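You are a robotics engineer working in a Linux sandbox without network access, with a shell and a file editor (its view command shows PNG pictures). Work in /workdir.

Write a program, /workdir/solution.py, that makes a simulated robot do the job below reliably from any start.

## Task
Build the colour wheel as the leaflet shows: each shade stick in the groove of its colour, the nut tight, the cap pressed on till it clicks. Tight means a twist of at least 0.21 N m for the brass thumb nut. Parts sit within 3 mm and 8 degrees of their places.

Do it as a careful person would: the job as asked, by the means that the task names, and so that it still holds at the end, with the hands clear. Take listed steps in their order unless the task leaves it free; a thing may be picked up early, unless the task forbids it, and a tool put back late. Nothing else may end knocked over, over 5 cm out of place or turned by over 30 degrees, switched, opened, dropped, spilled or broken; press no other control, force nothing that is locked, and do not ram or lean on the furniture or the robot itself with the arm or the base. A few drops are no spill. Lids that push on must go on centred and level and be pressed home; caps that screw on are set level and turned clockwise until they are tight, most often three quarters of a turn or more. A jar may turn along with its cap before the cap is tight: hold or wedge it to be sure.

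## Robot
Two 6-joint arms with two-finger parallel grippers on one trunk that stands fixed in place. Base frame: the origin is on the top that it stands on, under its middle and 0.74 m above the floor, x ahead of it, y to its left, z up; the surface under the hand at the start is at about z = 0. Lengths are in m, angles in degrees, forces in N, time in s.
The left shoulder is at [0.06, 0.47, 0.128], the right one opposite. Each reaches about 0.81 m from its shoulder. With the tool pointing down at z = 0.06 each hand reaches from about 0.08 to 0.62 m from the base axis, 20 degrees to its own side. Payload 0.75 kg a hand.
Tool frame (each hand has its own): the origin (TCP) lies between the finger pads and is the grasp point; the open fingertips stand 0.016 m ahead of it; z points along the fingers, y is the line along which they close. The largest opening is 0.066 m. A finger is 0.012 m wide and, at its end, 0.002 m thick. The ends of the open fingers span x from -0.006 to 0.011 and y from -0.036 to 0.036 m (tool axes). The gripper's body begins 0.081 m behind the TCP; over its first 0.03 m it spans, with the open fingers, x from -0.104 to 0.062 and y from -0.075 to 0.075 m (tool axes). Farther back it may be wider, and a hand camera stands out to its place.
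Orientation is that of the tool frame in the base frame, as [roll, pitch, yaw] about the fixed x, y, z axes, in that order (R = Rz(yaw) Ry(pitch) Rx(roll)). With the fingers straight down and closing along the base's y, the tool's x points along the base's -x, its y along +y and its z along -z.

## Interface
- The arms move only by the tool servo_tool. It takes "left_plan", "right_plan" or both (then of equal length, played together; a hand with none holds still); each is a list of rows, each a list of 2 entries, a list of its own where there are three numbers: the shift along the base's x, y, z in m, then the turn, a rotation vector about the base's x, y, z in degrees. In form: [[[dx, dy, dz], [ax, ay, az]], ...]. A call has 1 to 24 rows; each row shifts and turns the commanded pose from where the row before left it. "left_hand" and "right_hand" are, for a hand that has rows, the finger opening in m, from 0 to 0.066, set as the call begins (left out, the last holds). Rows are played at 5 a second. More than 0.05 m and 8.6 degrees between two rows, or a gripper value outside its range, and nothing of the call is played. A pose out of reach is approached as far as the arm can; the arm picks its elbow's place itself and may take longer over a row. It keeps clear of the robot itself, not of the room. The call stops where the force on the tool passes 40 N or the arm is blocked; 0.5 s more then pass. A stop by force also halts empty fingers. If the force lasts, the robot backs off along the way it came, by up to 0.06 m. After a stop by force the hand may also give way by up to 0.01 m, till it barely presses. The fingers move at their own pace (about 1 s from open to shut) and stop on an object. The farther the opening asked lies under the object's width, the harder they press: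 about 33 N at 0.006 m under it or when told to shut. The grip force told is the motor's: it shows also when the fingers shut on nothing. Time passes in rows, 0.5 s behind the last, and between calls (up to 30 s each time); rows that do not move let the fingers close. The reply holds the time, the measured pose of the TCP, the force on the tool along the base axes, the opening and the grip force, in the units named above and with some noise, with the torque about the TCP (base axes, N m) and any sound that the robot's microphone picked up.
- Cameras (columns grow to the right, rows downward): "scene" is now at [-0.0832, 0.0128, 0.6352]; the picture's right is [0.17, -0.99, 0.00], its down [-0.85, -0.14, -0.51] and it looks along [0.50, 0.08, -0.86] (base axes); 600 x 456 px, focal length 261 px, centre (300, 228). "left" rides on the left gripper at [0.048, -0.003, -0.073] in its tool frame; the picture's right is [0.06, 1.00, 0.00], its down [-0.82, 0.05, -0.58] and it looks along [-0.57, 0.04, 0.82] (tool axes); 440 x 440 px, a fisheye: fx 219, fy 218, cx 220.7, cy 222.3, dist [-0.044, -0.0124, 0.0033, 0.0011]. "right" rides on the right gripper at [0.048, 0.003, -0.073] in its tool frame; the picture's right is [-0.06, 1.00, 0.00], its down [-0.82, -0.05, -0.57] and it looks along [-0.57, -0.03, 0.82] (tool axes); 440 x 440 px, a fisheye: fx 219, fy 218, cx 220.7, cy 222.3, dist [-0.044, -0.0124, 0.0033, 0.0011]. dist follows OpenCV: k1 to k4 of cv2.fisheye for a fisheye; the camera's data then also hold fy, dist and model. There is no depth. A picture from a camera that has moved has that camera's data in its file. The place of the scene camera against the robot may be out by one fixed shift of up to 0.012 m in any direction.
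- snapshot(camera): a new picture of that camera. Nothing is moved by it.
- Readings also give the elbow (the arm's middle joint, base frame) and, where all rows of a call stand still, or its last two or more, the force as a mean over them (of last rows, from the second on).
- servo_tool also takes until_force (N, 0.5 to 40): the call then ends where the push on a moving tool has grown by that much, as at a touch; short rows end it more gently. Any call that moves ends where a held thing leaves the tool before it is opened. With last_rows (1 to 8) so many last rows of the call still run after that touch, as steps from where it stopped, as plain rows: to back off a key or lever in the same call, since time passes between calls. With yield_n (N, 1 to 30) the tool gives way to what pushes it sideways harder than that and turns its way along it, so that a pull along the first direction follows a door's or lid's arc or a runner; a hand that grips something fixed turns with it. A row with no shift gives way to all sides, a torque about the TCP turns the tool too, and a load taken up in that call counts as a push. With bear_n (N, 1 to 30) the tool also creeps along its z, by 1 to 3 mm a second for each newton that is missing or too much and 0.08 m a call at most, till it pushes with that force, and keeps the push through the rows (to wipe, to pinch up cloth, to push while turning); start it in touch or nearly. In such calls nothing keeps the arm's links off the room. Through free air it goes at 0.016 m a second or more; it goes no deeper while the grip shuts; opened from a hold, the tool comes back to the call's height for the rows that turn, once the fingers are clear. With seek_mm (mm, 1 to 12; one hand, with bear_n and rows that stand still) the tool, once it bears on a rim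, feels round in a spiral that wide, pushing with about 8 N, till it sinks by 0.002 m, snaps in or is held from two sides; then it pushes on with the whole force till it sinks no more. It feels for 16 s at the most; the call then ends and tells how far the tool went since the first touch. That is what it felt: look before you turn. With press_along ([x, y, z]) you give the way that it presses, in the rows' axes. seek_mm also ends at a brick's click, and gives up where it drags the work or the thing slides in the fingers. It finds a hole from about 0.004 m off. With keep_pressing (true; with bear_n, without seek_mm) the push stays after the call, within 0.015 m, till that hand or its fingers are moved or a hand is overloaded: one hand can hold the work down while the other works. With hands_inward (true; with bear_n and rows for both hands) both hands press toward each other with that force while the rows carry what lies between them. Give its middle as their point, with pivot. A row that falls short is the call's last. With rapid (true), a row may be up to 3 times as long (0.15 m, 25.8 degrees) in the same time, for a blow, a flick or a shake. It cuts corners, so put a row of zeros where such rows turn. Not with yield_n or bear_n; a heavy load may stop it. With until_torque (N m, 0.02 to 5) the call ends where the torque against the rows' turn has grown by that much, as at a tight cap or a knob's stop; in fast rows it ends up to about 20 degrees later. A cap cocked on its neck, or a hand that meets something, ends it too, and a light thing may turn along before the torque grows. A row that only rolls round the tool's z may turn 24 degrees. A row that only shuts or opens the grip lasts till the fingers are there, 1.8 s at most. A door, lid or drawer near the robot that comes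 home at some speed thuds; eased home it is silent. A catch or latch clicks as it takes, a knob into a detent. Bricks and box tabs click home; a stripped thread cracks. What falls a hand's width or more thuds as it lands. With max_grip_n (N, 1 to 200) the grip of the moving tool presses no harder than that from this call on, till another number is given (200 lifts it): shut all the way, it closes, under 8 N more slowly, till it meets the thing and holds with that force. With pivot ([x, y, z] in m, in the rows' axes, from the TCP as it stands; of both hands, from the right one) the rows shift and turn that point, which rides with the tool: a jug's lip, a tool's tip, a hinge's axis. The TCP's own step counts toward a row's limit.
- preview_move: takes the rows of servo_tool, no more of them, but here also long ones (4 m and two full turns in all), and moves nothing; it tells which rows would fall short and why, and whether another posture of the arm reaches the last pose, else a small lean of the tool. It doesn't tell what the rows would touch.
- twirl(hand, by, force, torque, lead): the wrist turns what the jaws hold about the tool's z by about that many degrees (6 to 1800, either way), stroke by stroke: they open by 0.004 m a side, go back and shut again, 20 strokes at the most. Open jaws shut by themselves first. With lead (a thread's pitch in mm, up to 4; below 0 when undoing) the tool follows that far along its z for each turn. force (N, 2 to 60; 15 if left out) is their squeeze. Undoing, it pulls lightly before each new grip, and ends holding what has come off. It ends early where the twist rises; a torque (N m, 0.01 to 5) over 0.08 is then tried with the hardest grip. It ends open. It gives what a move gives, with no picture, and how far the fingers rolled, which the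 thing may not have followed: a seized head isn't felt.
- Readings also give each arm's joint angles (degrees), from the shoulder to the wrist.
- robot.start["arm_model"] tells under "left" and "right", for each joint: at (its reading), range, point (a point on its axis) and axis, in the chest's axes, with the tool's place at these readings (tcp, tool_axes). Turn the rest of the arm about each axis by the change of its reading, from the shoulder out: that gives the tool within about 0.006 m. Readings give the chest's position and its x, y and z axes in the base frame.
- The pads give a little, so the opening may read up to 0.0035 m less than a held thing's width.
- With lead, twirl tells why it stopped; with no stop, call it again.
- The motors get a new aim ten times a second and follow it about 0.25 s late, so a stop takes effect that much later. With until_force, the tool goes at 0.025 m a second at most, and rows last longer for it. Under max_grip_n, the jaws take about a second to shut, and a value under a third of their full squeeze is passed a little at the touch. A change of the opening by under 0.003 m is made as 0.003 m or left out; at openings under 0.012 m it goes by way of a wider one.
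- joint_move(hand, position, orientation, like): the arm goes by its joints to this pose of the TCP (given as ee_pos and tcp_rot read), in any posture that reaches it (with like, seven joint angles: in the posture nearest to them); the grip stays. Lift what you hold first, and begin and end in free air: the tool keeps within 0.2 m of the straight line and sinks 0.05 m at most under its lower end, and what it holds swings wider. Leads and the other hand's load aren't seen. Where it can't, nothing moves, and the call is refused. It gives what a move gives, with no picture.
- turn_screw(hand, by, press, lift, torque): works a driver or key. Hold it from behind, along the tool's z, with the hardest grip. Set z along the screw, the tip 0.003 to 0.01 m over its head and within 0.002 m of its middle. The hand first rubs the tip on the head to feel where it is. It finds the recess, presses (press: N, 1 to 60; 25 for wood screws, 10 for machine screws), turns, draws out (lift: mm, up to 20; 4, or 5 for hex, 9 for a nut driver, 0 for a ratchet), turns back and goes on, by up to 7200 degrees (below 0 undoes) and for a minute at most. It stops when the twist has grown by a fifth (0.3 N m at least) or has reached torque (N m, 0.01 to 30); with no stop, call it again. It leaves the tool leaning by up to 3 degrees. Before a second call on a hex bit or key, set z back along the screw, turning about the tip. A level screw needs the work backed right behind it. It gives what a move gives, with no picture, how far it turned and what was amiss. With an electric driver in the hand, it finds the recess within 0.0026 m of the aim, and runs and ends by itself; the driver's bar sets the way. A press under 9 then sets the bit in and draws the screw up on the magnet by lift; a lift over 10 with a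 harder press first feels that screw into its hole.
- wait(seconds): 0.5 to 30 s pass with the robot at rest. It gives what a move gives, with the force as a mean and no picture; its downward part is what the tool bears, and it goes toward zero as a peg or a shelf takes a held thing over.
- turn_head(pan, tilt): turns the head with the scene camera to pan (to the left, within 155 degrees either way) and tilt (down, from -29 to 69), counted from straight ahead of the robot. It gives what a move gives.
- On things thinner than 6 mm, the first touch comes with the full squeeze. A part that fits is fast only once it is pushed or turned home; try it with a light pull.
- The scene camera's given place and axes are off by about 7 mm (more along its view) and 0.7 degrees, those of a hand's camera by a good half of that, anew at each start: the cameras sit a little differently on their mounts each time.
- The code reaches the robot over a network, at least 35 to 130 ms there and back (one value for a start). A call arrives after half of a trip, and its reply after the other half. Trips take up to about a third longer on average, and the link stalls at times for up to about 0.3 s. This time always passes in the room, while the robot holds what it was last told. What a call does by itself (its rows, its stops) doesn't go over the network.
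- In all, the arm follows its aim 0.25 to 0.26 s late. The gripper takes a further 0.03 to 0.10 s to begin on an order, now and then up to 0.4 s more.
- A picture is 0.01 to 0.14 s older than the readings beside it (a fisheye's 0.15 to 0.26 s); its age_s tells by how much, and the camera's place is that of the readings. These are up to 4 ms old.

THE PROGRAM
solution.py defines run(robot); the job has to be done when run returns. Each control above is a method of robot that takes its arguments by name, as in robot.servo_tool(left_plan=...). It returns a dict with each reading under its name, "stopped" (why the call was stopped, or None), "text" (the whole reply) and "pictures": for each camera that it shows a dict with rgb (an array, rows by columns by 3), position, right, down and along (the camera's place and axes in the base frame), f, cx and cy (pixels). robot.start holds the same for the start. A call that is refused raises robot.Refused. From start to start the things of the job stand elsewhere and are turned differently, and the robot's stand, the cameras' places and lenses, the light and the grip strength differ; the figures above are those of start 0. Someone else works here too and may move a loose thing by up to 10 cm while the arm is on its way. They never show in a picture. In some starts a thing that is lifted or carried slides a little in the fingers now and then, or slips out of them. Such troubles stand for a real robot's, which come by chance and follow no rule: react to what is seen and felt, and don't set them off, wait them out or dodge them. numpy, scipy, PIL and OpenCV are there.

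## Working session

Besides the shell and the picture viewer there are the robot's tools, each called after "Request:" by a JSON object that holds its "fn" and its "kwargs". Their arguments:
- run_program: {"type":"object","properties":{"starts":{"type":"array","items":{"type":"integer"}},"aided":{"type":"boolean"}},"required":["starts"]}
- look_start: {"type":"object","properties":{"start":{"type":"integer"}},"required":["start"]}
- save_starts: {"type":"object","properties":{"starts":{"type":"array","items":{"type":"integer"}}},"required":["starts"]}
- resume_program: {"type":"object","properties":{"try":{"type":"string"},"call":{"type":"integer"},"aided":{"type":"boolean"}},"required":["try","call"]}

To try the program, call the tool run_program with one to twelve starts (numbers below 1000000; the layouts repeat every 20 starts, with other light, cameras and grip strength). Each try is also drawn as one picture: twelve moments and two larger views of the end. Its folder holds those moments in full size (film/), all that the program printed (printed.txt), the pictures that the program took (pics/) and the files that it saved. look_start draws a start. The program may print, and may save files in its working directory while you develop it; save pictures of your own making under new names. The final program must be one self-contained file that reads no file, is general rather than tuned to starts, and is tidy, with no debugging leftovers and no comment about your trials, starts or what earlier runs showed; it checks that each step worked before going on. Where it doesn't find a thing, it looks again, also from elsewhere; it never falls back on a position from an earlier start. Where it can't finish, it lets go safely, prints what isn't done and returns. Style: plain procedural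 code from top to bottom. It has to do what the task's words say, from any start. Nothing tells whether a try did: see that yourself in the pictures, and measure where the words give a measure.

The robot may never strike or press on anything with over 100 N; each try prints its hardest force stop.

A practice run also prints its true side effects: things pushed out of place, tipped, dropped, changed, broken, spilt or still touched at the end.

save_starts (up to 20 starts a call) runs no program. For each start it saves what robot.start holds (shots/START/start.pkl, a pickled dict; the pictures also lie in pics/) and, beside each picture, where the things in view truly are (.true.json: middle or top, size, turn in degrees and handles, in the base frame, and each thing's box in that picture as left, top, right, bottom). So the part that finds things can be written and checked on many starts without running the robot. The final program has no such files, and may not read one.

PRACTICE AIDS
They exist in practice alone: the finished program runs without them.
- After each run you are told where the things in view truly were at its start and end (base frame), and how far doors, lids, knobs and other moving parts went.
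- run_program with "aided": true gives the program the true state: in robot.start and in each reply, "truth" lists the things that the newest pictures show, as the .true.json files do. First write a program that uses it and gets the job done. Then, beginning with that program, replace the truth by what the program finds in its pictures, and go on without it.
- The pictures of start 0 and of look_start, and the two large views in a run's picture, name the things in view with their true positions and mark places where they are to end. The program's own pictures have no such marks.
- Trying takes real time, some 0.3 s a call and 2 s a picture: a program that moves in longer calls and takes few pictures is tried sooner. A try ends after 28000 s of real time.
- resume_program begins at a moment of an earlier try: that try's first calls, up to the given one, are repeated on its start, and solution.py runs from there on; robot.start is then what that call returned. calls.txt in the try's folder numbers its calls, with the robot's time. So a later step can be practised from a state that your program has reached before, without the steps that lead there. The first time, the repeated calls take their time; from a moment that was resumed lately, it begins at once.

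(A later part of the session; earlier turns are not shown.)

Request:
{"fn": "resume_program", "kwargs": {"try": "068_start613", "call": 482}}

```text
start 613: the program ran to its end; ended at 682 s after 46 calls; force stops 0; side effects: none; picture: runs/072_start613/film.png
truly, at the start (base frame, m): wheel stand middle [0.27, 0.002, 0.071], turned -91.0 degrees; red shade stick middle [0.295, 0.253, 0.019], turned 89.0 degrees; orange shade stick middle [0.333, -0.227, 0.019], turned -91.0 degrees; yellow shade stick middle [0.163, 0.255, 0.019], turned 89.0 degrees; green shade stick middle [0.201, -0.225, 0.019], turned -91.0 degrees; teal shade stick middle [0.383, 0.252, 0.019], turned 89.0 degrees; blue shade stick middle [0.245, -0.225, 0.019], turned -91.0 degrees; purple shade stick middle [0.207, 0.254, 0.019], turned 89.0 degrees; pink shade stick middle [0.377, -0.227, 0.019], turned -91.0 degrees; brown shade stick middle [0.157, -0.224, 0.019], turned -91.0 degrees; black shade stick middle [0.339, 0.252, 0.019], turned 89.0 degrees; grey shade stick middle [0.289, -0.226, 0.019], turned -91.0 degrees; white shade stick middle [0.251, 0.253, 0.019], turned 89.0 degrees; black wheel cover middle [0.342, 0.148, 0.019], turned -91.0 degrees; pink grip sleeve middle [0.338, -0.122, 0.026], turned 47.0 degrees; wide washer middle [0.268, -0.136, 0.017], turned -91.0 degrees
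truly, at the end (base frame, m): wheel stand middle [0.27, 0.002, 0.071], turned -91.0 degrees; red shade stick middle [0.337, 0.001, 0.048], turned -1.0 degrees; orange shade stick middle [0.327, -0.033, 0.048], turned -31.0 degrees; yellow shade stick middle [0.303, -0.056, 0.048], turned -59.0 degrees; green shade stick middle [0.269, -0.064, 0.048], turned -91.0 degrees; teal shade stick middle [0.236, -0.055, 0.048], turned -121.0 degrees; blue shade stick middle [0.212, -0.031, 0.048], turned -150.0 degrees; purple shade stick middle [0.203, 0.003, 0.048], turned 179.0 degrees; pink shade stick middle [0.213, 0.036, 0.048], turned 149.0 degrees; brown shade stick middle [0.238, 0.06, 0.048], turned 119.0 degrees; black shade stick middle [0.271, 0.068, 0.048], turned 89.0 degrees; grey shade stick middle [0.304, 0.059, 0.048], turned 60.0 degrees; white shade stick middle [0.328, 0.034, 0.048], turned 30.0 degrees; black wheel cover middle [0.27, 0.002, 0.06], turned -32.0 degrees; pink grip sleeve middle [0.27, 0.002, 0.088], turned 17.0 degrees; wide washer middle [0.27, 0.002, 0.107], turned -32.0 degrees
[672] done ['cover', 'sleeve', 'washer']
```

```bash
cd /workdir; ls; ls src; wc -l src/*; cat build.sh; ls runs | tail -15
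```

```text
backup
build.sh
dev
pics
runs
shots
show.py
solution.py
src
start0
a_geom.py
b_arm.py
c_cam.py
d_wheel.py
dbg.py
e_stick.py
f_round.py
g_way.py
h_plan.py
i_find.py
j_ready.py
k_sticks.py
l_search.py
m_nut.py
n_main.py
x1.py
x7.py
x8.py
x9.py
    92 src/a_geom.py
   229 src/b_arm.py
   156 src/c_cam.py
   118 src/d_wheel.py
    94 src/dbg.py
    86 src/e_stick.py
   146 src/f_round.py
   195 src/g_way.py
   188 src/h_plan.py
   138 src/i_find.py
    79 src/j_ready.py
   239 src/k_sticks.py
    84 src/l_search.py
   137 src/m_nut.py
   100 src/n_main.py
    14 src/x1.py
    15 src/x7.py
     6 src/x8.py
    23 src/x9.py
  2139 total
#!/bin/sh
cd /workdir
cat src/[a-w]_*.py > dev/lib.py
cat dev/lib.py src/dbg.py "$@" > solution.py
python -c "import solution"
068_start603
068_start604
068_start607
068_start610
068_start613
068_start614
068_start615
068_start616
068_start618
068_start619
068_start622
069_start616
070_start616
071_start613
072_start613
```

```bash
cd /workdir; cp -r src backup/src_072; cat src/a_geom.py src/b_arm.py src/c_cam.py
```

```text
"""Builds the colour wheel: twelve shade sticks, cover, sleeve, washer, nut and cap."""
import cv2
import numpy as np
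from scipy.ndimage import map_coordinates
from scipy.optimize import least_squares
from scipy.spatial import cKDTree
from scipy.spatial.transform import Rotation

HANDS = ("left", "right")
UP = np.array([0.0, 0.0, 1.0])
DEG = np.pi / 180


class Trouble(Exception):
    """A step that cannot be finished."""


class NoWay(Trouble):
    """A place that a hand cannot get to."""


# ---------------------------------------------------------------- geometry

def unit(v):
    v = np.asarray(v, float)
    return v / (np.linalg.norm(v, axis=-1, keepdims=True) + 1e-12)


def rotation(vector):
    return cv2.Rodrigues(np.asarray(vector, float))[0]


def turn_z(angle):
    return rotation([0, 0, angle])


def frame(axes=None, origin=(0, 0, 0)):
    pose = np.eye(4)
    if axes is not None:
        pose[:3, :3] = axes
    pose[:3, 3] = origin
    return pose


def inverse(pose):
    return frame(pose[:3, :3].T, -pose[:3, :3].T @ pose[:3, 3])


def apply(pose, points):
    return np.asarray(points, float) @ pose[:3, :3].T + pose[:3, 3]


def nudge(v):
    """The pose of a small shift v[:3] and turn v[3:]."""
    return frame(rotation(v[3:]), v[:3])


def shifted(pose, shift):
    return frame(pose[:3, :3], pose[:3, 3] + shift)


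def gap(to, start):
    """Shift and rotation vector, in base axes, that lead from one pose to another."""
    turn = to[:3, :3] @ start[:3, :3].T
    sine = 0.5 * np.array([turn[2, 1] - turn[1, 2], turn[0, 2] - turn[2, 0], turn[1, 0] - turn[0, 1]])
    size, cosine = np.linalg.norm(sine), 0.5 * (np.trace(turn) - 1)
    if cosine < -0.9:
        return np.r_[to[:3, 3] - start[:3, 3], Rotation.from_matrix(turn).as_rotvec()]
    return np.r_[to[:3, 3] - start[:3, 3], sine * (np.arctan2(size, cosine) / size if size > 1e-12 else 1)]


def wrap(angle):
    return (angle + np.pi) % (2 * np.pi) - np.pi


def bearing(v):
    return np.arctan2(v[1], v[0])


def level(angle):
    return np.array([np.cos(angle), np.sin(angle), 0.0])


def ring(radius, height, count):
    angles = np.arange(count) * 2 * np.pi / count
    return np.c_[radius * np.cos(angles), radius * np.sin(angles), np.full(count, height)]


def tool_axes(heading, lean=0.0):
    """Fingers down, the camera looking towards heading; lean tips the fingers that way too."""
    return turn_z(heading) @ rotation([0, -lean, 0]) @ np.diag([-1.0, 1.0, -1.0])


# ---------------------------------------------------------------- arms

JOINTS = [0, 1, 3, 4, 5, 6]
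JOINT_LOW = np.array([-170, -95, 25, -100, 14, -172]) * DEG
JOINT_HIGH = np.array([170, 66, 150, 100, 121, 172]) * DEG
ARMS = {}
WORLD = {}


def set_up(robot):
    """Notes each arm's geometry; joint offsets and camera mounts are calibrated later."""
    start = robot.start
    WORLD.clear()
    WORLD.update(robot=robot, reply=start, views=[], places={}, built=[], rails=[], heard=[], shift=np.zeros(3),
                 attempt=0, dice=np.random.RandomState(0))
    chest = frame(np.array(start["chest axes"]).T, start["chest position"])
    for hand in HANDS:
        model = start["arm_model"][hand]
        tcp = chest @ frame(Rotation.from_matrix(np.array(model["tool_axes"]).T).as_matrix(), model["tcp"])
        mount = inverse(tcp) @ camera_pose(start["pictures"][hand])
        ARMS[hand] = arm = dict(
            axes=unit(np.array(model["axis"])[JOINTS] @ chest[:3, :3].T),
            points=apply(chest, np.array(model["point"])[JOINTS]),
            zero=np.array(model["at"])[JOINTS] * DEG, tcp=tcp, aim=tcp.copy(),
            told_mount=mount, mount=mount.copy(), offsets=np.zeros(6), sag=np.zeros(6), drag=np.zeros(6), load=None, held=np.eye(4))
        arm["q"] = arm["zero"].copy()
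        arm["shoulder"] = arm["points"][1]


def forward(hand, q):
    """Pose of the TCP at joint angles q, and its Jacobian."""
    arm = ARMS[hand]
    turn, shift = np.eye(3), np.zeros(3)
    axes, points = np.empty((6, 3)), np.empty((6, 3))
    for j in range(6):
        axes[j], points[j] = turn @ arm["axes"][j], turn @ arm["points"][j] + shift
        turn = turn @ rotation(arm["axes"][j] * (q[j] - arm["zero"][j]))
        shift = points[j] - turn @ arm["points"][j]
    pose = frame(turn, shift) @ arm["tcp"]
    return pose, np.vstack([np.cross(axes, pose[:3, 3] - points).T, axes.T])


def solve(hand, pose, seed):
    """Joint angles near seed that give the pose, or None."""
    q = np.array(seed, float)
    for _ in range(25):
        here, jacobian = forward(hand, q)
        error = gap(pose, here)
        if np.abs(error).max() < 1e-6:
            return q
        step = np.linalg.solve(jacobian.T @ jacobian + 1e-7 * np.eye(6), jacobian.T @ error)
        q += step / max(1, np.abs(step).max() / 0.5)
    return None


def elbow_room(q):
    """How much further the elbow may swing out past the shoulder, where a wall may stand."""
    return 0.06 + 0.306 * np.sin(q[1] + 0.197) * np.sin(q[0])


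def posture(hand, pose, margin=0.0):
    """Motor angles that truly bring the TCP to the pose, elbow up, or None if out of range."""
    arm = ARMS[hand]
    wrist = pose[:3, 3] - 0.2 * pose[:3, 2] - arm["shoulder"]
    if np.linalg.norm(wrist) > 0.602:
        return None
    side = arm["axes"][0, 2]
    seed = np.array([side * bearing(wrist), 0.3, 1.3, 0, 1.3, side * wrap(bearing(wrist) - bearing(pose[:3, 1]) + np.pi / 2)])
    q = solve(hand, pose, seed)
    if q is None:
        return None
    q = wrap(q - arm["offsets"])
    return q if np.all(q > JOINT_LOW + margin) and np.all(q < JOINT_HIGH - margin) and elbow_room(q) > 0 else None


def hand_pose(hand):
    arm = ARMS[hand]
    return forward(hand, arm["q"] + arm["offsets"])[0]


def lag(hand, q, way):
    """How far each joint trails its aim, through weight and friction, when it runs this way."""
    reach = 0.306 * np.sin(q[1] + 0.197) + 0.3 * np.sin(q[1] + q[2])
    middle = np.array([0, 0.15 - 3.2 * reach, -0.4, 0, 0, 0])
    friction = np.array([0.15, 0.28 + 2.0 * reach, 0.53, 0.16, 0.27, 0.22])
    return (middle + friction * way) * DEG + ARMS[hand]["sag"] + ARMS[hand]["drag"] * way


def note(reply):
    """Takes in the readings of a reply."""
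    WORLD["reply"] = reply
    WORLD["heard"] += [line for line in reply["text"].split("\n") if line.startswith("heard")]
    for hand in HANDS:
        arm = ARMS[hand]
        told = np.array(reply[hand + "_joint angles"])[JOINTS] * DEG
        axes = Rotation.from_euler("xyz", reply[hand + "_tcp_rot"], degrees=True).as_matrix()
        q = solve(hand, frame(axes, reply[hand + "_ee_pos"]), told)
        arm["q"] = told if q is None or np.abs(q - told).max() > DEG else q
    return reply


def reading(hand, name):
    return np.array(WORLD["reply"][hand + "_" + name])


def complain(hand, reason):
    """A stop is trouble, unless fingers that carry nothing have only slid off what they turned."""
    if ARMS[hand]["load"] or "left the tool" not in reason:
        raise Trouble(reason.split(";")[0])


def play(hand, aims, opening=None, rest=0, **options):
    """Sends the aim through these poses; returns the last reply. A stop that was not asked for is trouble."""
    arm = ARMS[hand]
    rows, last = [], arm["aim"]
    for aim in aims:
        step = gap(aim, last)
        parts = int(max(np.linalg.norm(step[:3]) / 0.049, np.linalg.norm(step[3:]) / (8.5 * DEG))) + 1
        rows += [[(step[:3] / parts).tolist(), (step[3:] / parts / DEG).tolist()]] * parts
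        last = aim
    rows += [[[0, 0, 0], [0, 0, 0]]] * rest
    if opening is not None:
        options[hand + "_hand"] = float(opening)
    arm["aim"] = last
    for first in range(0, len(rows), 24):
        reply = note(WORLD["robot"].servo_tool(**{hand + "_plan": rows[first:first + 24]}, **options))
        options.pop(hand + "_hand", None)
        if reply["stopped"] or "out of reach" in reply["text"]:
            arm["aim"] = forward(hand, arm["q"])[0]
            if not {"until_force", "until_torque", "bear_n"} & set(options):
                complain(hand, reply["stopped"] or "the %s arm fell short" % hand)
            break
    return reply


def line(hand, q, goal, pace=0.03, bow=0.0):
    """Motor angles along the way from posture q to a pose; bow bends the way to its left.
    Where that way would stretch the arm, the joints turn evenly instead."""
    offsets = ARMS[hand]["offsets"]
    start = forward(hand, q + offsets)[0]
    way = gap(goal, start)
    end = solve(hand, goal, q + offsets) if np.linalg.norm(way[3:]) < 20 * DEG and np.linalg.norm(way[:3]) < 0.05 else None
    end = posture(hand, goal) if end is None else end - offsets
    if end is None or np.any(end < JOINT_LOW - [0, 0, 8 * DEG, 0, 0, 0] - 2 * DEG) or np.any(end > JOINT_HIGH + 2 * DEG):
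        raise Trouble("a pose is out of the %s arm's reach" % hand)
    swing = max(np.linalg.norm(way[3:]), abs(end[5] - q[5] - end[0] + q[0]), np.abs(end - q).max() / 1.5)
    count = int(max((np.linalg.norm(way[:3]) + 2 * abs(bow)) / pace, swing / (8 * DEG))) + 1
    shares, path = np.arange(1, count) / count, []
    for share in shares:
        between = q + share * (end - q) + offsets
        place = start[:3, 3] + share * way[:3] + 4 * share * (1 - share) * bow * unit(np.cross(UP, way[:3]))
        exact = solve(hand, frame(forward(hand, between)[0][:3, :3], place), between)
        if exact is None or exact[2] - offsets[2] < min(35 * DEG, q[2], end[2]) - 3 * DEG:
            return list(q + np.outer(shares, end - q)) + [end]
        path.append(exact - offsets)
    return path + [end]


def running(q, before):
    """The way that each joint runs between two postures, 0 for one that stands."""
    return np.sign(q - before) * (np.abs(q - before) > 0.04 * DEG)


def follow(hand, path, **options):
    """Runs through these motor angles, taking up the slack first and leading each joint by its friction."""
    path = [ARMS[hand]["q"]] + path
    ways = [running(q, before) for before, q in zip(path, path[1:])]
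    return play(hand, [forward(hand, q + lag(hand, q, way))[0] for q, way in zip(path, ways[:1] + ways)], **options)


def move(hand, goal, pace=0.03, **options):
    """Moves the TCP along a straight line to a true pose."""
    return follow(hand, line(hand, ARMS[hand]["q"], goal, pace), rest=2, **options)


def aim_at(hand, q):
    """Gives the arm these joint angles as its aim, whatever it was told before."""
    arm, aim = ARMS[hand], forward(hand, q)[0]
    try:
        reply = note(WORLD["robot"].joint_move(hand=hand, position=aim[:3, 3].tolist(), like=(np.insert(q, 2, 0) / DEG).tolist(),
                                               orientation=Rotation.from_matrix(aim[:3, :3]).as_euler("xyz", degrees=True).tolist()))
    except WORLD["robot"].Refused:
        reply = play(hand, [aim], rest=1)
    arm["aim"] = forward(hand, arm["q"])[0] if reply["stopped"] else aim
    if reply["stopped"]:
        complain(hand, reply["stopped"])


def relax(hand):
    """Lets the arm stand where it is without pushing or pulling."""
    aim_at(hand, ARMS[hand]["q"] + lag(hand, ARMS[hand]["q"], 0))


def step(hand, goal):
    """A short and exact move by the joints; its miss corrects the model of their sag and friction."""
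    arm = ARMS[hand]
    q = line(hand, arm["q"], goal)[-1]
    way = running(q, arm["q"])
    aim_at(hand, q + lag(hand, q, way))
    note(WORLD["robot"].wait(seconds=0.5))
    if np.linalg.norm(gap(goal, hand_pose(hand))[:3]) < 0.005:
        miss = 0.12 * np.clip(q - arm["q"], -0.5 * DEG, 0.5 * DEG)
        arm.update(sag=arm["sag"] + miss * np.abs(way), drag=arm["drag"] + miss * way)


def settle(hand, goal, sideways=0.0006):
    """Comes down to the goal from just above it, again and again until the load stands on the spot."""
    held = ARMS[hand]["held"]
    for attempt in range(7):
        if attempt:
            step(hand, shifted(goal, UP * 0.005))
        step(hand, goal)
        error = gap(goal @ held, hand_pose(hand) @ held)
        if np.hypot(*error[:2]) < sideways * (1 + 0.12 * attempt) and abs(error[2]) < 0.0015:
            return


def lower(hand, goal):
    """Steps down to the goal, and a little further if the arm stops short of it."""
    step(hand, goal)
    short = hand_pose(hand)[2, 3] - goal[2, 3]
    if short > 0.0015:
        step(hand, shifted(goal, -UP * min(short / 2, 0.002)))


def set_fingers(hand, opening, **options):
    play(hand, [], opening, rest=2, **options)
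    return float(reading(hand, "gripper_width"))

# ---------------------------------------------------------------- cameras

def camera_pose(picture):
    axes = np.array([picture["right"], picture["down"], picture["along"]]).T
    return frame(Rotation.from_matrix(axes).as_matrix(), picture["position"])


def look(camera):
    """A new picture, with the camera's calibrated pose."""
    picture = dict(WORLD["robot"].snapshot(camera=camera)["pictures"][camera])
    picture.update(image=picture["rgb"].astype(np.float32), pose=camera_pose(picture))
    if camera in HANDS:
        picture.update(hand=camera, q=ARMS[camera]["q"], opening=float(reading(camera, "gripper_width")),
                       pose=hand_pose(camera) @ ARMS[camera]["mount"])
    return picture


def project(picture, points):
    """Pixels of points given in the camera's frame."""
    x, y, z = np.moveaxis(np.asarray(points, float), -1, 0)
    if "dist" in picture:
        radius = np.hypot(x, y) + 1e-12
        angle = np.arctan2(radius, z)
        scale = angle * np.polyval(np.r_[picture["dist"][::-1], 1], np.minimum(angle, 1.3) ** 2) / radius
    else:
        scale = 1 / np.maximum(z, 1e-6)
    return np.stack([x * scale * picture["f"] + picture["cx"], y * scale * picture.get("fy", picture["f"]) + picture["cy"]], -1)


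def pixels(picture, points):
    """Pixels of points given in the base frame."""
    return project(picture, apply(inverse(picture["pose"]), points))


def rays(picture, uv):
    """Lines of sight of pixels, in the camera's frame."""
    uv = np.asarray(uv, float)
    x, y = (uv[..., 0] - picture["cx"]) / picture["f"], (uv[..., 1] - picture["cy"]) / picture.get("fy", picture["f"])
    if "dist" not in picture:
        return unit(np.stack([x, y, np.ones_like(x)], -1))
    angle = radius = np.hypot(x, y) + 1e-12
    for _ in range(8):
        angle = radius / np.polyval(np.r_[picture["dist"][::-1], 1], np.minimum(angle, 1.3) ** 2)
    return np.stack([x / radius * np.sin(angle), y / radius * np.sin(angle), np.cos(angle)], -1)


def sample(image, uv):
    where = [uv[..., 1].ravel(), uv[..., 0].ravel()]
    layers = [map_coordinates(image[..., c], where, order=1, mode="nearest") for c in range(image.shape[2])]
    return np.stack(layers, -1).reshape(uv.shape[:-1] + (-1,))


def tint(rgb):
    """Two hue coordinates that shadows hardly change, and a weak measure of brightness."""
    red, green, blue = np.moveaxis(np.asarray(rgb, np.float32), -1, 0)
    total = red + green + blue + 30
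    return np.stack([(red - green) / total, (blue - 0.5 * (red + green)) / total, 0.08 * np.log(total)], -1)


def tone(rgb):
    """Colours on a scale where light and colour cast only add a constant, with hue counting for more than brightness."""
    logs = np.log(np.asarray(rgb, np.float32) + 20)
    return logs - 0.6 * logs.mean(-1, keepdims=True)


def plan_view(picture, plane, half_x, half_y, cell):
    """The picture laid flat on a plane (rows along its x), and the base-frame point of each cell."""
    grid = np.stack(np.meshgrid(np.arange(-half_x, half_x + cell / 2, cell), np.arange(-half_y, half_y + cell / 2, cell), 0.0,
                                indexing="ij"), -1)[:, :, 0]
    points = apply(plane, grid)
    uv = pixels(picture, points).astype(np.float32)
    return cv2.remap(picture["image"], uv[..., 0], uv[..., 1], cv2.INTER_LINEAR), points


def likeness(tints, uv, expected):
    """Correlation between the tints at sets of pixels and the expected ones."""
    rows, columns = tints.shape[:2]
    seen = tints[np.clip(np.rint(uv[..., 1]).astype(int), 0, rows - 1), np.clip(np.rint(uv[..., 0]).astype(int), 0, columns - 1)]
    seen, expected = seen - seen.mean(-2, keepdims=True), expected - expected.mean(0)
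    return (seen * expected).sum((-1, -2)) / np.sqrt((seen ** 2).sum((-1, -2)) * (expected ** 2).sum() + 1e-9)


def in_view(picture, uv):
    rows, columns = picture["image"].shape[:2]
    if "dist" in picture:
        return np.hypot(uv[..., 0] - picture["cx"], uv[..., 1] - picture["cy"]) < 0.48 * rows
    return (uv > 1).all(-1) & (uv[..., 0] < columns - 2) & (uv[..., 1] < rows - 2)


def rough_fit(picture, scale, pose, spots, colours, reach, spread):
    """Moves a pose (in the camera's frame), first by up to reach pixels, to where its spots show these colours."""
    image = cv2.GaussianBlur(scale(picture["image"]), (0, 0), 1.0)
    uv = project(picture, apply(pose, spots))
    keep = in_view(picture, uv)
    if keep.sum() < 25:
        return pose
    spots, expected, uv = spots[keep], scale(colours)[keep], uv[keep]
    steps = np.arange(-reach, reach + 1, 2.0)
    shifts = np.stack(np.meshgrid(steps, steps), -1).reshape(-1, 2)
    shift = shifts[likeness(image, uv + shifts[:, None], expected).argmax()]
    pose = nudge(np.r_[0, 0, 0, np.cross(rays(picture, uv.mean(0)), rays(picture, uv.mean(0) + shift))]) @ pose
    dice = np.random.RandomState(0)
    for size in (1, 1, 0.7, 0.5, 0.35, 0.25):
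        tries = dice.randn(300, 6) * spread * size
        moved = np.einsum("nij,pj->npi", Rotation.from_rotvec(tries[:, 3:]).as_matrix(), spots) + tries[:, None, :3]
        scores = likeness(image, project(picture, apply(pose, moved)), expected)
        pose = pose @ nudge(tries[np.argsort(-scores)[:6]].mean(0))
    return pose


def edge_normals(picture, pose, points, along, outward):
    """Pixels of model edge points and the outward normals of their edges in the picture."""
    uv = project(picture, apply(pose, points))
    tangent = project(picture, apply(pose, points + 1e-4 * along)) - uv
    normal = unit(np.c_[tangent[:, 1], -tangent[:, 0]])
    return uv, normal * np.sign((normal * (project(picture, apply(pose, points + 1e-4 * outward)) - uv)).sum(1))[:, None]


def sharpen_edges(picture, uv, normal, offset, width=2.0):
    """Moves each offset to where the colour is half way between the edge's two sides."""
    for _ in range(2):
        run = sample(picture["image"], uv[:, None] + (offset[:, None] + np.linspace(-width, width, 9))[..., None] * normal[:, None])
        step = run[:, 0] - run[:, -1]
        share = ((run - run[:, -1:]) * step[:, None]).sum(2) / ((step ** 2).sum(1)[:, None] + 1e-6)
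        offset = offset + np.clip((share[:, 1:-1].sum(1) + 0.5) * width / 4 - width, -1, 1)
    return uv + offset[:, None] * normal


def colour_edges(picture, uv, normal, inside, outside, reach):
    """Looks along each normal for the step from the inside colour to the outside one."""
    offsets = np.arange(-reach - 1.5, reach + 1.51, 0.5)
    run = tint(sample(picture["image"], uv[:, None] + offsets[None, :, None] * normal[:, None]))
    inside, outside, offsets = tint(inside)[:, None], tint(outside)[:, None], offsets[3:-3]
    misfit = np.linalg.norm(run[:, :-6] - run[:, 6:] - inside + outside, axis=2) / np.linalg.norm(inside - outside, axis=2)
    stray = np.linalg.norm((run[:, :-6] - inside)[..., :2], axis=2) + np.linalg.norm((run[:, 6:] - outside)[..., :2], axis=2)
    best = np.argmin(misfit + stray + 0.02 * np.abs(offsets), 1)
    each = np.arange(len(uv))
    return sharpen_edges(picture, uv, normal, offsets[best]), (misfit[each, best] < 0.65) & (stray[each, best] < 0.3)


def fit_edges(picture, pose, points, uv, normal, scale, prior, spread):
    """Robust fit of a pose (in the camera's frame) to edge points; returns it, the misses and the information."""
    def misses(p):
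        return ((project(picture, apply(p, points)) - uv) * normal).sum(1)

    stiffness = np.diag((0.5 / np.asarray(spread)) ** 2)
    for _ in range(4):
        miss = misses(pose)
        slope = np.array([(misses(pose @ nudge(1e-5 * e)) - miss) / 1e-5 for e in np.eye(6)]).T
        weight = 1 / (1 + (miss / scale) ** 2) ** 2
        information = slope.T @ (slope * weight[:, None])
        drift = gap(inverse(prior) @ pose, np.eye(4))
        pose = pose @ nudge(-np.linalg.solve(information + stiffness, slope.T @ (weight * miss) + stiffness @ drift))
    return pose, misses(pose), information / 0.5 ** 2
```

```bash
cd /workdir; cat src/d_wheel.py src/e_stick.py src/f_round.py
```

```text
# ---------------------------------------------------------------- the wheel and the calibration

# The wheel's frame lies in the middle of its top, x along the red groove; the colours follow clockwise.
COLOURS = {
    "red": (200, 35, 35), "orange": (225, 105, 25), "yellow": (210, 200, 30), "green": (50, 175, 35),
    "teal": (35, 145, 130), "blue": (35, 85, 200), "purple": (125, 45, 180), "pink": (235, 100, 170),
    "brown": (105, 60, 38), "black": (38, 38, 38), "grey": (135, 138, 140), "white": (230, 228, 222)}
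WOOD = (195, 172, 130)
MAT_TOP = 0.008
WHEEL_TOP = 0.048
POST_HEIGHT, PIN_CIRCLE = 0.088, 0.0329
STEM_START, HEAD_START, HEAD_END, STEM_HALF, HEAD_HALF = 0.0378, 0.0696, 0.079, 0.00556, 0.0133


def groove_axes(colour):
    return turn_z(-list(COLOURS).index(colour) * 30 * DEG)


def wheel_patches():
    """Points on the wheel's top and their colours."""
    points, colours = [], []
    for colour, rgb in COLOURS.items():
        spots = [(0.0745, 0.0097), (0.0745, -0.0097), (0.063, 0)]
        spots += [(0.054, 0), (0.072, 0), (0.095, 0)] if colour in WORLD["built"] else [(0.042, 0), (0.052, 0), (0.074, 0)]
        points += [groove_axes(colour) @ [r, t, 0] for r, t in spots]
        points += [groove_axes(colour) @ level(15 * DEG) * r for r in (0.048, 0.058, 0.067, 0.076)]
        colours += [rgb] * len(spots) + [WOOD] * 4
    return np.array(points), np.array(colours, float)


def wheel_edges():
    """Points on the outlines of the T-shaped colour marks that no stick hides, their normals and colours."""
    points, normals, colours = [], [], []
    for colour, rgb in COLOURS.items():
        for side in (1, -1):
            edge = [(HEAD_START, side * t, -1, 0) for t in (0.0088, 0.011)]
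            edge += [(r, side * HEAD_HALF, 0, side) for r in (0.072, 0.0743, 0.0766)]
            edge += [(HEAD_END, side * t, 1, 0) for t in (0.0088, 0.011)]
            if colour not in WORLD["built"]:
                edge += [(r, side * STEM_HALF, 0, side) for r in (0.04, 0.0425, 0.045, 0.047, 0.0665)]
                edge += [(STEM_START, side * t, -1, 0) for t in (0.001, 0.003)]
                edge += [(HEAD_END, side * t, 1, 0) for t in (0.002, 0.0055)]
            points += [groove_axes(colour) @ [e[0], e[1], 0] for e in edge]
            normals += [groove_axes(colour) @ [e[2], e[3], 0] for e in edge]
            colours += [rgb] * len(edge)
    return np.array(points), np.array(normals), np.array(colours, float)


def spot_wheel(picture):
    """Searches the whole table for the wheel; returns its rough pose and how well it matches."""
    cell = 0.0025
    flat, points = plan_view(picture, frame(None, [0.3, 0, WHEEL_TOP]), 0.36, 0.45, cell)
    flat = cv2.GaussianBlur(tint(flat), (0, 0), 0.8)
    spots, colours = wheel_patches()
    vivid = cv2.boxFilter(np.linalg.norm(flat[..., :2] - cv2.blur(flat[..., :2], (9, 9)), axis=2), -1, (61, 61))
    centres = np.argwhere(vivid > 0.35 * vivid.max())
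    centres = centres[(centres % 2 == 0).all(1)]
    best = (-1, None)
    for yaw in np.arange(0, 360, 6) * DEG:
        offsets = (spots[::2] @ turn_z(yaw).T)[:, 1::-1] / cell
        scores = likeness(flat, centres[:, None, ::-1] + offsets, tint(colours[::2]))
        if scores.max() > best[0]:
            best = (scores.max(), frame(turn_z(yaw), points[tuple(centres[scores.argmax()])]))
    return best[1], best[0]


def measure_wheel(picture, reach=0, spread=(0.01, 0.05)):
    """Fits the colour marks; returns the wheel's pose in the camera's frame, its information and the edges' count."""
    pose = inverse(picture["pose"]) @ WORLD["wheel"]
    if reach:
        pose = rough_fit(picture, tint, pose, *wheel_patches(), reach, [0.003, 0.003, 0.006, 0.03, 0.03, 0.04])
    prior = pose
    points, outward, colours = wheel_edges()
    for search, scale in ((4, 3), (3, 1.5), (2, 0.8), (1.5, 0.6)):
        uv, normal = edge_normals(picture, pose, points, np.cross(UP, outward), outward)
        uv, good = colour_edges(picture, uv, normal, colours, np.tile(WOOD, (len(uv), 1)), search)
        good &= in_view(picture, uv)
        pose, miss, information = fit_edges(picture, pose, points[good], uv[good], normal[good], scale, prior, np.repeat(spread, 3))
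    return pose, information, int((np.abs(miss) < 0.7).sum())


def calibrate():
    """Finds the joint offsets, camera mounts and wheel pose that explain all views of the wheel."""
    views = WORLD["views"]
    wheel = WORLD["wheel"]

    def unpack(x):
        return ({h: x[6 + 12 * i:12 + 12 * i] for i, h in enumerate(HANDS)},
                {h: ARMS[h]["told_mount"] @ nudge(x[12 + 12 * i:18 + 12 * i]) for i, h in enumerate(HANDS)}, wheel @ nudge(x[:6]))

    def misses(x):
        offsets, mounts, pose = unpack(x)
        out = [x[[0, 1, 5]] / [0.03, 0.03, 0.1], [(pose[2, 3] - WHEEL_TOP) / 0.002], pose[:2, 2] / 0.04]
        out += [x[6 + 12 * i:18 + 12 * i] / ([0.02, 0.01, 0.01, 0.06, 0.04, 0.06] + [0.004] * 3 + [0.006] * 3) for i in range(2)]
        for hand, q, seen, weights in views:
            expected = inverse(forward(hand, q + offsets[hand])[0] @ mounts[hand]) @ pose
            out.append(weights @ gap(inverse(seen) @ expected, np.eye(4)))
        return np.concatenate(out)

    start = np.concatenate([np.zeros(6)] + [np.r_[ARMS[h]["offsets"], gap(inverse(ARMS[h]["told_mount"]) @ ARMS[h]["mount"], np.eye(4))]
                                            for h in HANDS])
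    fit = least_squares(misses, start, loss="soft_l1", f_scale=3.0, x_scale=0.01, max_nfev=12)
    offsets, mounts, WORLD["wheel"] = unpack(fit.x)
    for hand in HANDS:
        ARMS[hand].update(offsets=offsets[hand], mount=mounts[hand])
    return fit


def add_view(hand):
    """Looks at the wheel for the calibration; tells whether it was seen well."""
    picture = look(hand)
    pose, information, count = measure_wheel(picture, 36 if sum(v[0] == hand for v in WORLD["views"]) < 3 else 12)
    if count < 110:
        return False
    spread = np.linalg.inv(information) + np.diag([0.0002 ** 2] * 3 + [0.001 ** 2] * 3)
    WORLD["views"].append((hand, picture["q"], pose, np.linalg.cholesky(np.linalg.inv(spread)).T))
    return True


# ---------------------------------------------------------------- seeing sticks

# A stick's frame lies in the middle of its hole on the labelled face, x towards the nail.
STICK_THICK, STICK_HALF, LABEL_HALF, HOLE = 0.0015, 0.00568, 0.0039, 0.00257
STICK_BACK, LABEL_START, LABEL_END, BODY_END, NAIL_END = -0.007, 0.0173, 0.0434, 0.049, 0.073


def stick_edges(labelled):
    """Points on the outlines of a stick's white body, as far as no cover hides it, and their normals, which lead off the white."""
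    edge = []
    for side in (1, -1):
        edge += [(x, side * STICK_HALF, 0, side) for x in np.arange(0, 0.047, 0.003)]
        for x, y, _ in map(level, side * np.arange(10, 180, 22.5) * DEG):
            edge += [(HOLE * x, HOLE * y, -x, -y)]
            edge += [(STICK_BACK + STICK_HALF * (1 + x), STICK_HALF * y, x, y)] if x < 0 else []
        if labelled:
            edge += [(x, side * LABEL_HALF, 0, -side) for x in np.arange(0.0195, 0.042, 0.003)]
            edge += [(x, side * y, way, 0) for x, way in ((LABEL_START, 1), (LABEL_END, -1)) for y in (0.0005, 0.0015, 0.0025)]
    edge = np.array([point for point in edge if "cover" not in WORLD["built"] or point[0] > 0.014])
    return np.c_[edge[:, :2], np.zeros(len(edge))], np.c_[edge[:, 2:], np.zeros(len(edge))]


def fading_edges(picture, uv, normal, reach):
    """Looks along each normal for the step from white to anything else."""
    offsets = np.arange(-reach - 1, reach + 1.01, 0.5)
    run = np.log(sample(picture["image"], uv[:, None] + offsets[None, :, None] * normal[:, None]).min(2) + 15)
    drop = run[:, :-4] - run[:, 4:]
    best = np.argmax(np.minimum(drop, 0.25 + 0.2 * drop) * np.exp(-0.25 * (offsets[2:-2] / reach) ** 2), 1)
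    return sharpen_edges(picture, uv, normal, offsets[2:-2][best], 1.6), drop[np.arange(len(uv)), best] > 0.07


def fit_stick(picture, colour, pose, spread, prior=None):
    """Fits a stick's outlines; returns its pose and the share of the outlines that was found."""
    camera = picture["pose"]
    pose, prior = inverse(camera) @ pose, inverse(camera) @ (pose if prior is None else prior)
    points, outward = stick_edges(colour != "white")
    for search, scale in ((3, 2), (2, 1.2), (1.5, 0.6), (1.5, 0.4)):
        uv, normal = edge_normals(picture, pose, points, np.cross(UP, outward), outward)
        uv, good = fading_edges(picture, uv, normal, search)
        good &= in_view(picture, uv)
        pose, miss, _ = fit_edges(picture, pose, points[good], uv[good], normal[good], scale, prior, spread)
    return camera @ pose, (np.abs(miss) < 0.7).sum() / len(points)


def stick_paint(colour, x, y):
    """The colours at points in the plane of a stick; a middling grey stands for what lies under it."""
    body = (np.abs(y) < STICK_HALF) & (x > STICK_BACK) & (x < BODY_END) & (np.hypot(x, y) > HOLE)
    label = (np.abs(y) < LABEL_HALF) & (x > LABEL_START) & (x < LABEL_END)
    nail = (np.abs(y) < 0.0062) & (x >= BODY_END) & (x < NAIL_END)
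    paint, white = np.array(COLOURS[colour]), np.array(COLOURS["white"])
    return np.select([nail[..., None], label[..., None], body[..., None]], [paint, 0.8 * paint + 0.2 * white, white], (140, 137, 130))


def shows_white_end(picture, pose):
    """Whether a stick's round end is as white as its body; that tells the white stick from the mark of its empty groove."""
    end, body = (np.median(tint(sample(picture["image"], pixels(picture, apply(pose, ring(0.004, 0, 12) + [x, 0, 0]))))[:, 1]) for x in (-0.001, 0.02))
    return end > body - 0.04 or "cover" in WORLD["built"]


def shows_colour(picture, pose, colour):
    """Whether a stick has this colour rather than another: by the hue of its nail and the brightness of its label."""
    body, label, nail = (np.median(sample(picture["image"], pixels(picture, apply(pose, [[x, y, 0] for x in np.arange(start, end, 0.002)
                                                                                     for y in (-0.002, 0, 0.002)]))), 0) + 1
                         for start, end in ((0.006, 0.015), (0.02, 0.033), (0.052, 0.068)))
    seen = tint(nail / body * COLOURS["white"] * label.sum() / nail.sum())
    misfits = {other: np.linalg.norm((seen - tint(rgb)) * [1, 1, 2]) for other, rgb in COLOURS.items()}
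    return misfits[colour] < min(misfits.values()) + 0.02


def see_stick(picture, colour, pose, reach):
    """Finds a stick within reach pixels of where it is expected; returns its pose, or None."""
    middle = frame(None, [0.025, 0, 0])
    x, y = (grid.ravel() for grid in np.meshgrid(np.arange(-0.0105, 0.068, 0.0033), [-0.008, -0.0048, -0.002, 0, 0.002, 0.0048, 0.008]))
    x, y = x[(x < BODY_END) | (np.abs(y) < 0.003)], y[(x < BODY_END) | (np.abs(y) < 0.003)]
    spread = np.array([0.003, 0.003, 0.004, 0.04, 0.06, 0.05])
    fits = [fit_stick(picture, colour, pose, spread)]
    if fits[0][1] < 0.85:
        for loose in (0.7, 1.6):
            guess = rough_fit(picture, tone, inverse(picture["pose"]) @ pose @ middle, np.c_[x - 0.025, y, 0 * x],
                              stick_paint(colour, x, y), reach, spread * loose)
            guess = picture["pose"] @ guess @ inverse(middle)
            fits.append(fit_stick(picture, colour, guess, spread, frame(pose[:3, :3], guess[:3, 3])))
    pose, share = max(fits, key=lambda fit: fit[1])
    return pose if share > 0.6 else None


# ---------------------------------------------------------------- seeing round parts

# Radius and height of the rims of each round part, from its foot up; its frame lies in the middle of its foot.
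SHAPES = {
    "cover": ((0.044, 0), (0.044, 0.006), (0.014, 0.006), (0.014, 0.022)),
    "sleeve": ((0.011, 0), (0.011, 0.036)),
    "washer": ((0.011, 0), (0.011, 0.002)),
    "nut": ((0.008, 0), (0.008, 0.005), (0.01465, 0.005), (0.01465, 0.015)),
    "cap": ((0.0089, 0), (0.0089, 0.0118), (0.0079, 0.0154), (0.005, 0.0182), (0.001, 0.0195))}
BORE = 0.0043
# Tilts at which a round part may lean or lie, and how much better than upright such a fit has to be.
TILTS = {"cover": ((12, 0.1),), "sleeve": ((20, 0.15), (55, 0.1), (90, 0.1)), "washer": ((20, 0.2),),
         "nut": ((20, 0.15), (90, 0.08), (180, -0.04)), "cap": ((30, 0.2), (102, 0.1), (114, 0.1))}
PAINTS = {"cover": (40, 40, 42), "sleeve": (190, 50, 105), "washer": (120, 118, 112), "nut": (150, 115, 35), "cap": (190, 50, 105)}


def height_of(name):
    return SHAPES[name][-1][1]


def round_edges(name, eye):
    """Points on the outline and the creases of a round part as seen from a point of its frame, and the edges' directions."""
    rims = np.array(SHAPES[name])
    profile = np.vstack([[0, rims[0, 1]], rims, [0, rims[-1, 1]]])
    normals = unit(np.diff(profile, axis=0)[:, ::-1] * [1, -1])
    far, side = np.hypot(*eye[:2]), bearing(eye)
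    points, along = [], []
    circles = [(radius, height, normals[[k, k + 1]]) for k, (radius, height) in enumerate(rims)]
    circles += [(BORE, 0, normals[[0, 0]])] + [(BORE, rims[-1, 1], normals[[-1, -1]])] * (name != "cap")
    for radius, height, sides in circles:
        for angle in side + (np.arange(0, 1, 1 / int(12 + 1100 * radius)) + 0.01) * 2 * np.pi:
            faces = sides @ unit([far * np.cos(angle - side) - radius, eye[2] - height]) > 0.05
            if faces.sum() == 1 or (faces.all() and (radius == BORE or sides[0] @ sides[1] < 0.5)):
                points.append(radius * level(angle) + UP * height)
                along.append(level(angle + np.pi / 2))
    for low, high, (outward, upward) in zip(rims, rims[1:], normals[1:]):
        cosine = (low[0] * outward - upward * (eye[2] - low[1])) / (far * outward + 1e-9)
        count = int(np.linalg.norm(high - low) * far / np.linalg.norm(eye) / 0.0015)
        for angle in side + np.arccos(cosine) * np.array([1, -1]) if abs(cosine) < 1 else ():
            for radius, height in low + (high - low) * (np.arange(count)[:, None] + 0.5) / count:
                points.append(radius * level(angle) + UP * height)
                along.append(unit((high - low)[0] * level(angle) + UP * (high - low)[1]))
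    points = np.array(points)
    share = (rims[:, 1] - points[:, 2:]) / (eye[2] - points[:, 2:])
    crossing = np.linalg.norm(points[:, None, :2] + share[..., None] * (eye - points)[:, None, :2], axis=2)
    shown = ~((share > 0.001) & (crossing < rims[:, 0] - 0.0003)).any(1)
    return points[shown], np.array(along)[shown]


def behind_fingers(picture, points):
    """Which points, given in the camera's frame, a finger hides."""
    mount = ARMS[picture["hand"]]["mount"]
    eye, sight = mount[:3, 3], points @ mount[:3, :3].T
    share = np.minimum((0.017 - eye[2]) / np.maximum(sight[:, 2], 1e-6), (eye[0] + 0.012) / np.maximum(-sight[:, 0], 1e-6))
    last = eye + np.minimum(share, 1)[:, None] * sight
    return (last[:, 0] < 0.014) & (np.abs(last[:, 1]) > picture["opening"] / 2 + 0.001)


def seen_edges(picture, name, pose):
    """The visible edge points of a round part at a pose in the camera's frame, their pixels and normals."""
    points, along = round_edges(name, inverse(pose)[:3, 3])
    uv = project(picture, apply(pose, points))
    tangent = unit(project(picture, apply(pose, points + 1e-4 * along)) - uv)
    keep = in_view(picture, uv) & ~behind_fingers(picture, apply(pose, points))
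    return points[keep], uv[keep], tangent[keep] @ [[0, -1], [1, 0]]


def edge_strength(picture, uv, normal):
    """How sharply the colour changes across these pixels along the normals, rather than along the edge."""
    if "slopes" not in picture:
        logs = np.log(cv2.GaussianBlur(picture["image"], (0, 0), 0.8) + 25)
        logs = 1.5 * logs - 0.5 * logs.mean(2, keepdims=True)
        dx, dy = cv2.Sobel(logs, -1, 1, 0) / 8, cv2.Sobel(logs, -1, 0, 1) / 8
        picture["slopes"] = np.dstack([(dx * dx).mean(2), (dx * dy).mean(2), (dy * dy).mean(2)])
    xx, xy, yy = np.moveaxis(sample(picture["slopes"], uv), -1, 0)
    across = xx * normal[..., 0] ** 2 + 2 * xy * normal[..., 0] * normal[..., 1] + yy * normal[..., 1] ** 2
    return np.sqrt(np.maximum(across, 0)) - np.sqrt(np.maximum(xx + yy - across, 0))


def fit_round(picture, name, pose, prior, spread):
    """Fits a round part's edges, in the camera's frame; returns its pose and the share of the edges that was found."""
    share = 0
    for reach, scale in ((3, 2), (2.5, 1.5), (2, 1), (1.5, 0.7), (1.5, 0.5)):
        points, uv, normal = seen_edges(picture, name, pose)
        if len(points) < 15:
            return pose, 0
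        offsets = np.arange(-reach, reach + 0.01, 0.25)
        strength = edge_strength(picture, uv[:, None] + offsets[:, None] * normal[:, None], normal[:, None])
        best = np.argmax(strength * np.exp(-0.3 * (offsets / reach) ** 2), 1)
        good = (strength[np.arange(len(uv)), best] > 0.008) & (best > 0) & (best < len(offsets) - 1)
        uv = sharpen_edges(picture, uv, normal, offsets[best], 1.6)
        pose, miss, _ = fit_edges(picture, pose, points[good], uv[good], normal[good], scale, prior, spread)
        share = (np.abs(miss) < 0.7).sum() / len(points)
    return pose, share


def see_round(picture, name, pose, reach, depth=0.002, tilt=0.01):
    """Finds a round part within reach pixels of where it is expected; returns its pose and how well it fits."""
    camera = picture["pose"]
    prior = inverse(camera) @ pose
    _, uv, normal = seen_edges(picture, name, prior)
    if len(uv) < 15:
        return pose, 0
    steps = np.arange(-reach, reach + 0.1, 1.0)
    shifts = np.stack(np.meshgrid(steps, steps), -1)
    scores = np.tanh(edge_strength(picture, uv + shifts[:, :, None], normal) / 0.025).mean(2)
    fits = []
    for cell in peaks(scores, 3, 3):
        sight = rays(picture, uv.mean(0) + np.array([[0, 0], shifts[cell]])) @ camera[:3, :3].T
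        drop = apply(pose, UP * height_of(name) / 2)[2] - camera[2, 3]
        guess = inverse(camera) @ shifted(pose, drop * (sight[1] / sight[1, 2] - sight[0] / sight[0, 2]))
        fits.append(fit_round(picture, name, guess, guess, [0.004, 0.004, depth, tilt, tilt, 0.001]))
    found, share = max(fits, key=lambda fit: fit[1])
    return camera @ found, share


def shows_paint(picture, pose, name):
    """Whether a round part has about the hue that it should, in light or shade; metal may also glare."""
    spots = ring(SHAPES[name][-1][0] * 0.7, height_of(name), 12) * [1, 1, 1 if pose[2, 2] > 0.9 else 0.5]
    seen = sample(picture["image"], pixels(picture, apply(pose, spots)))
    lit = seen * np.clip(sum(PAINTS[name]) / (seen.sum(1, keepdims=True) + 1), 1, 3)
    glaring = (seen[:, :2].min(1) > 195) & (name in ("nut", "washer"))
    return np.mean((np.linalg.norm(tint(lit) - tint(PAINTS[name]), axis=1) < 0.2) | glaring) >= 0.5


def opening_seen(picture, pose, name):
    """1 where the bore in a pink part's foot should be in view and is, -1 where it should be and is not, else 0."""
    if name == "nut" or unit(apply(inverse(pose), picture["pose"][:3, 3]))[2] > -0.12:
        return 0
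    bore, around = (np.median(sample(picture["image"], pixels(picture, apply(pose, ring(radius, 0, 12)))).sum(1)) for radius in (0.0015, 0.0068))
    return 1 if bore < 0.85 * around else -1


def see_round_anyhow(picture, name, pose):
    """Finds a round part that may stand, lean or lie about where it is expected; returns its pose and how well it fits."""
    centre, middle = apply(pose, UP * height_of(name) / 2), frame(None, -UP * height_of(name) / 2)
    floor = max(lowest(name, pose), floor_at(centre))
    best = see_round(picture, name, frame(None, np.r_[centre[:2], floor]), 36)
    for tilt, doubtful in TILTS[name] if best[1] < 0.9 else ():
        for heading in np.arange(0, 360, 30 if tilt < 180 else 360) * DEG:
            guess = resting(name, frame(turn_z(heading) @ rotation([0, tilt * DEG, 0]), centre) @ middle, floor)
            found, share = see_round(picture, name, guess, *(24, 0.004, 0.15) if tilt < 180 else (36,))
            best = max(best, (found, share - doubtful + 0.2 * opening_seen(picture, found, name)), key=lambda fit: fit[1])
    return best
```

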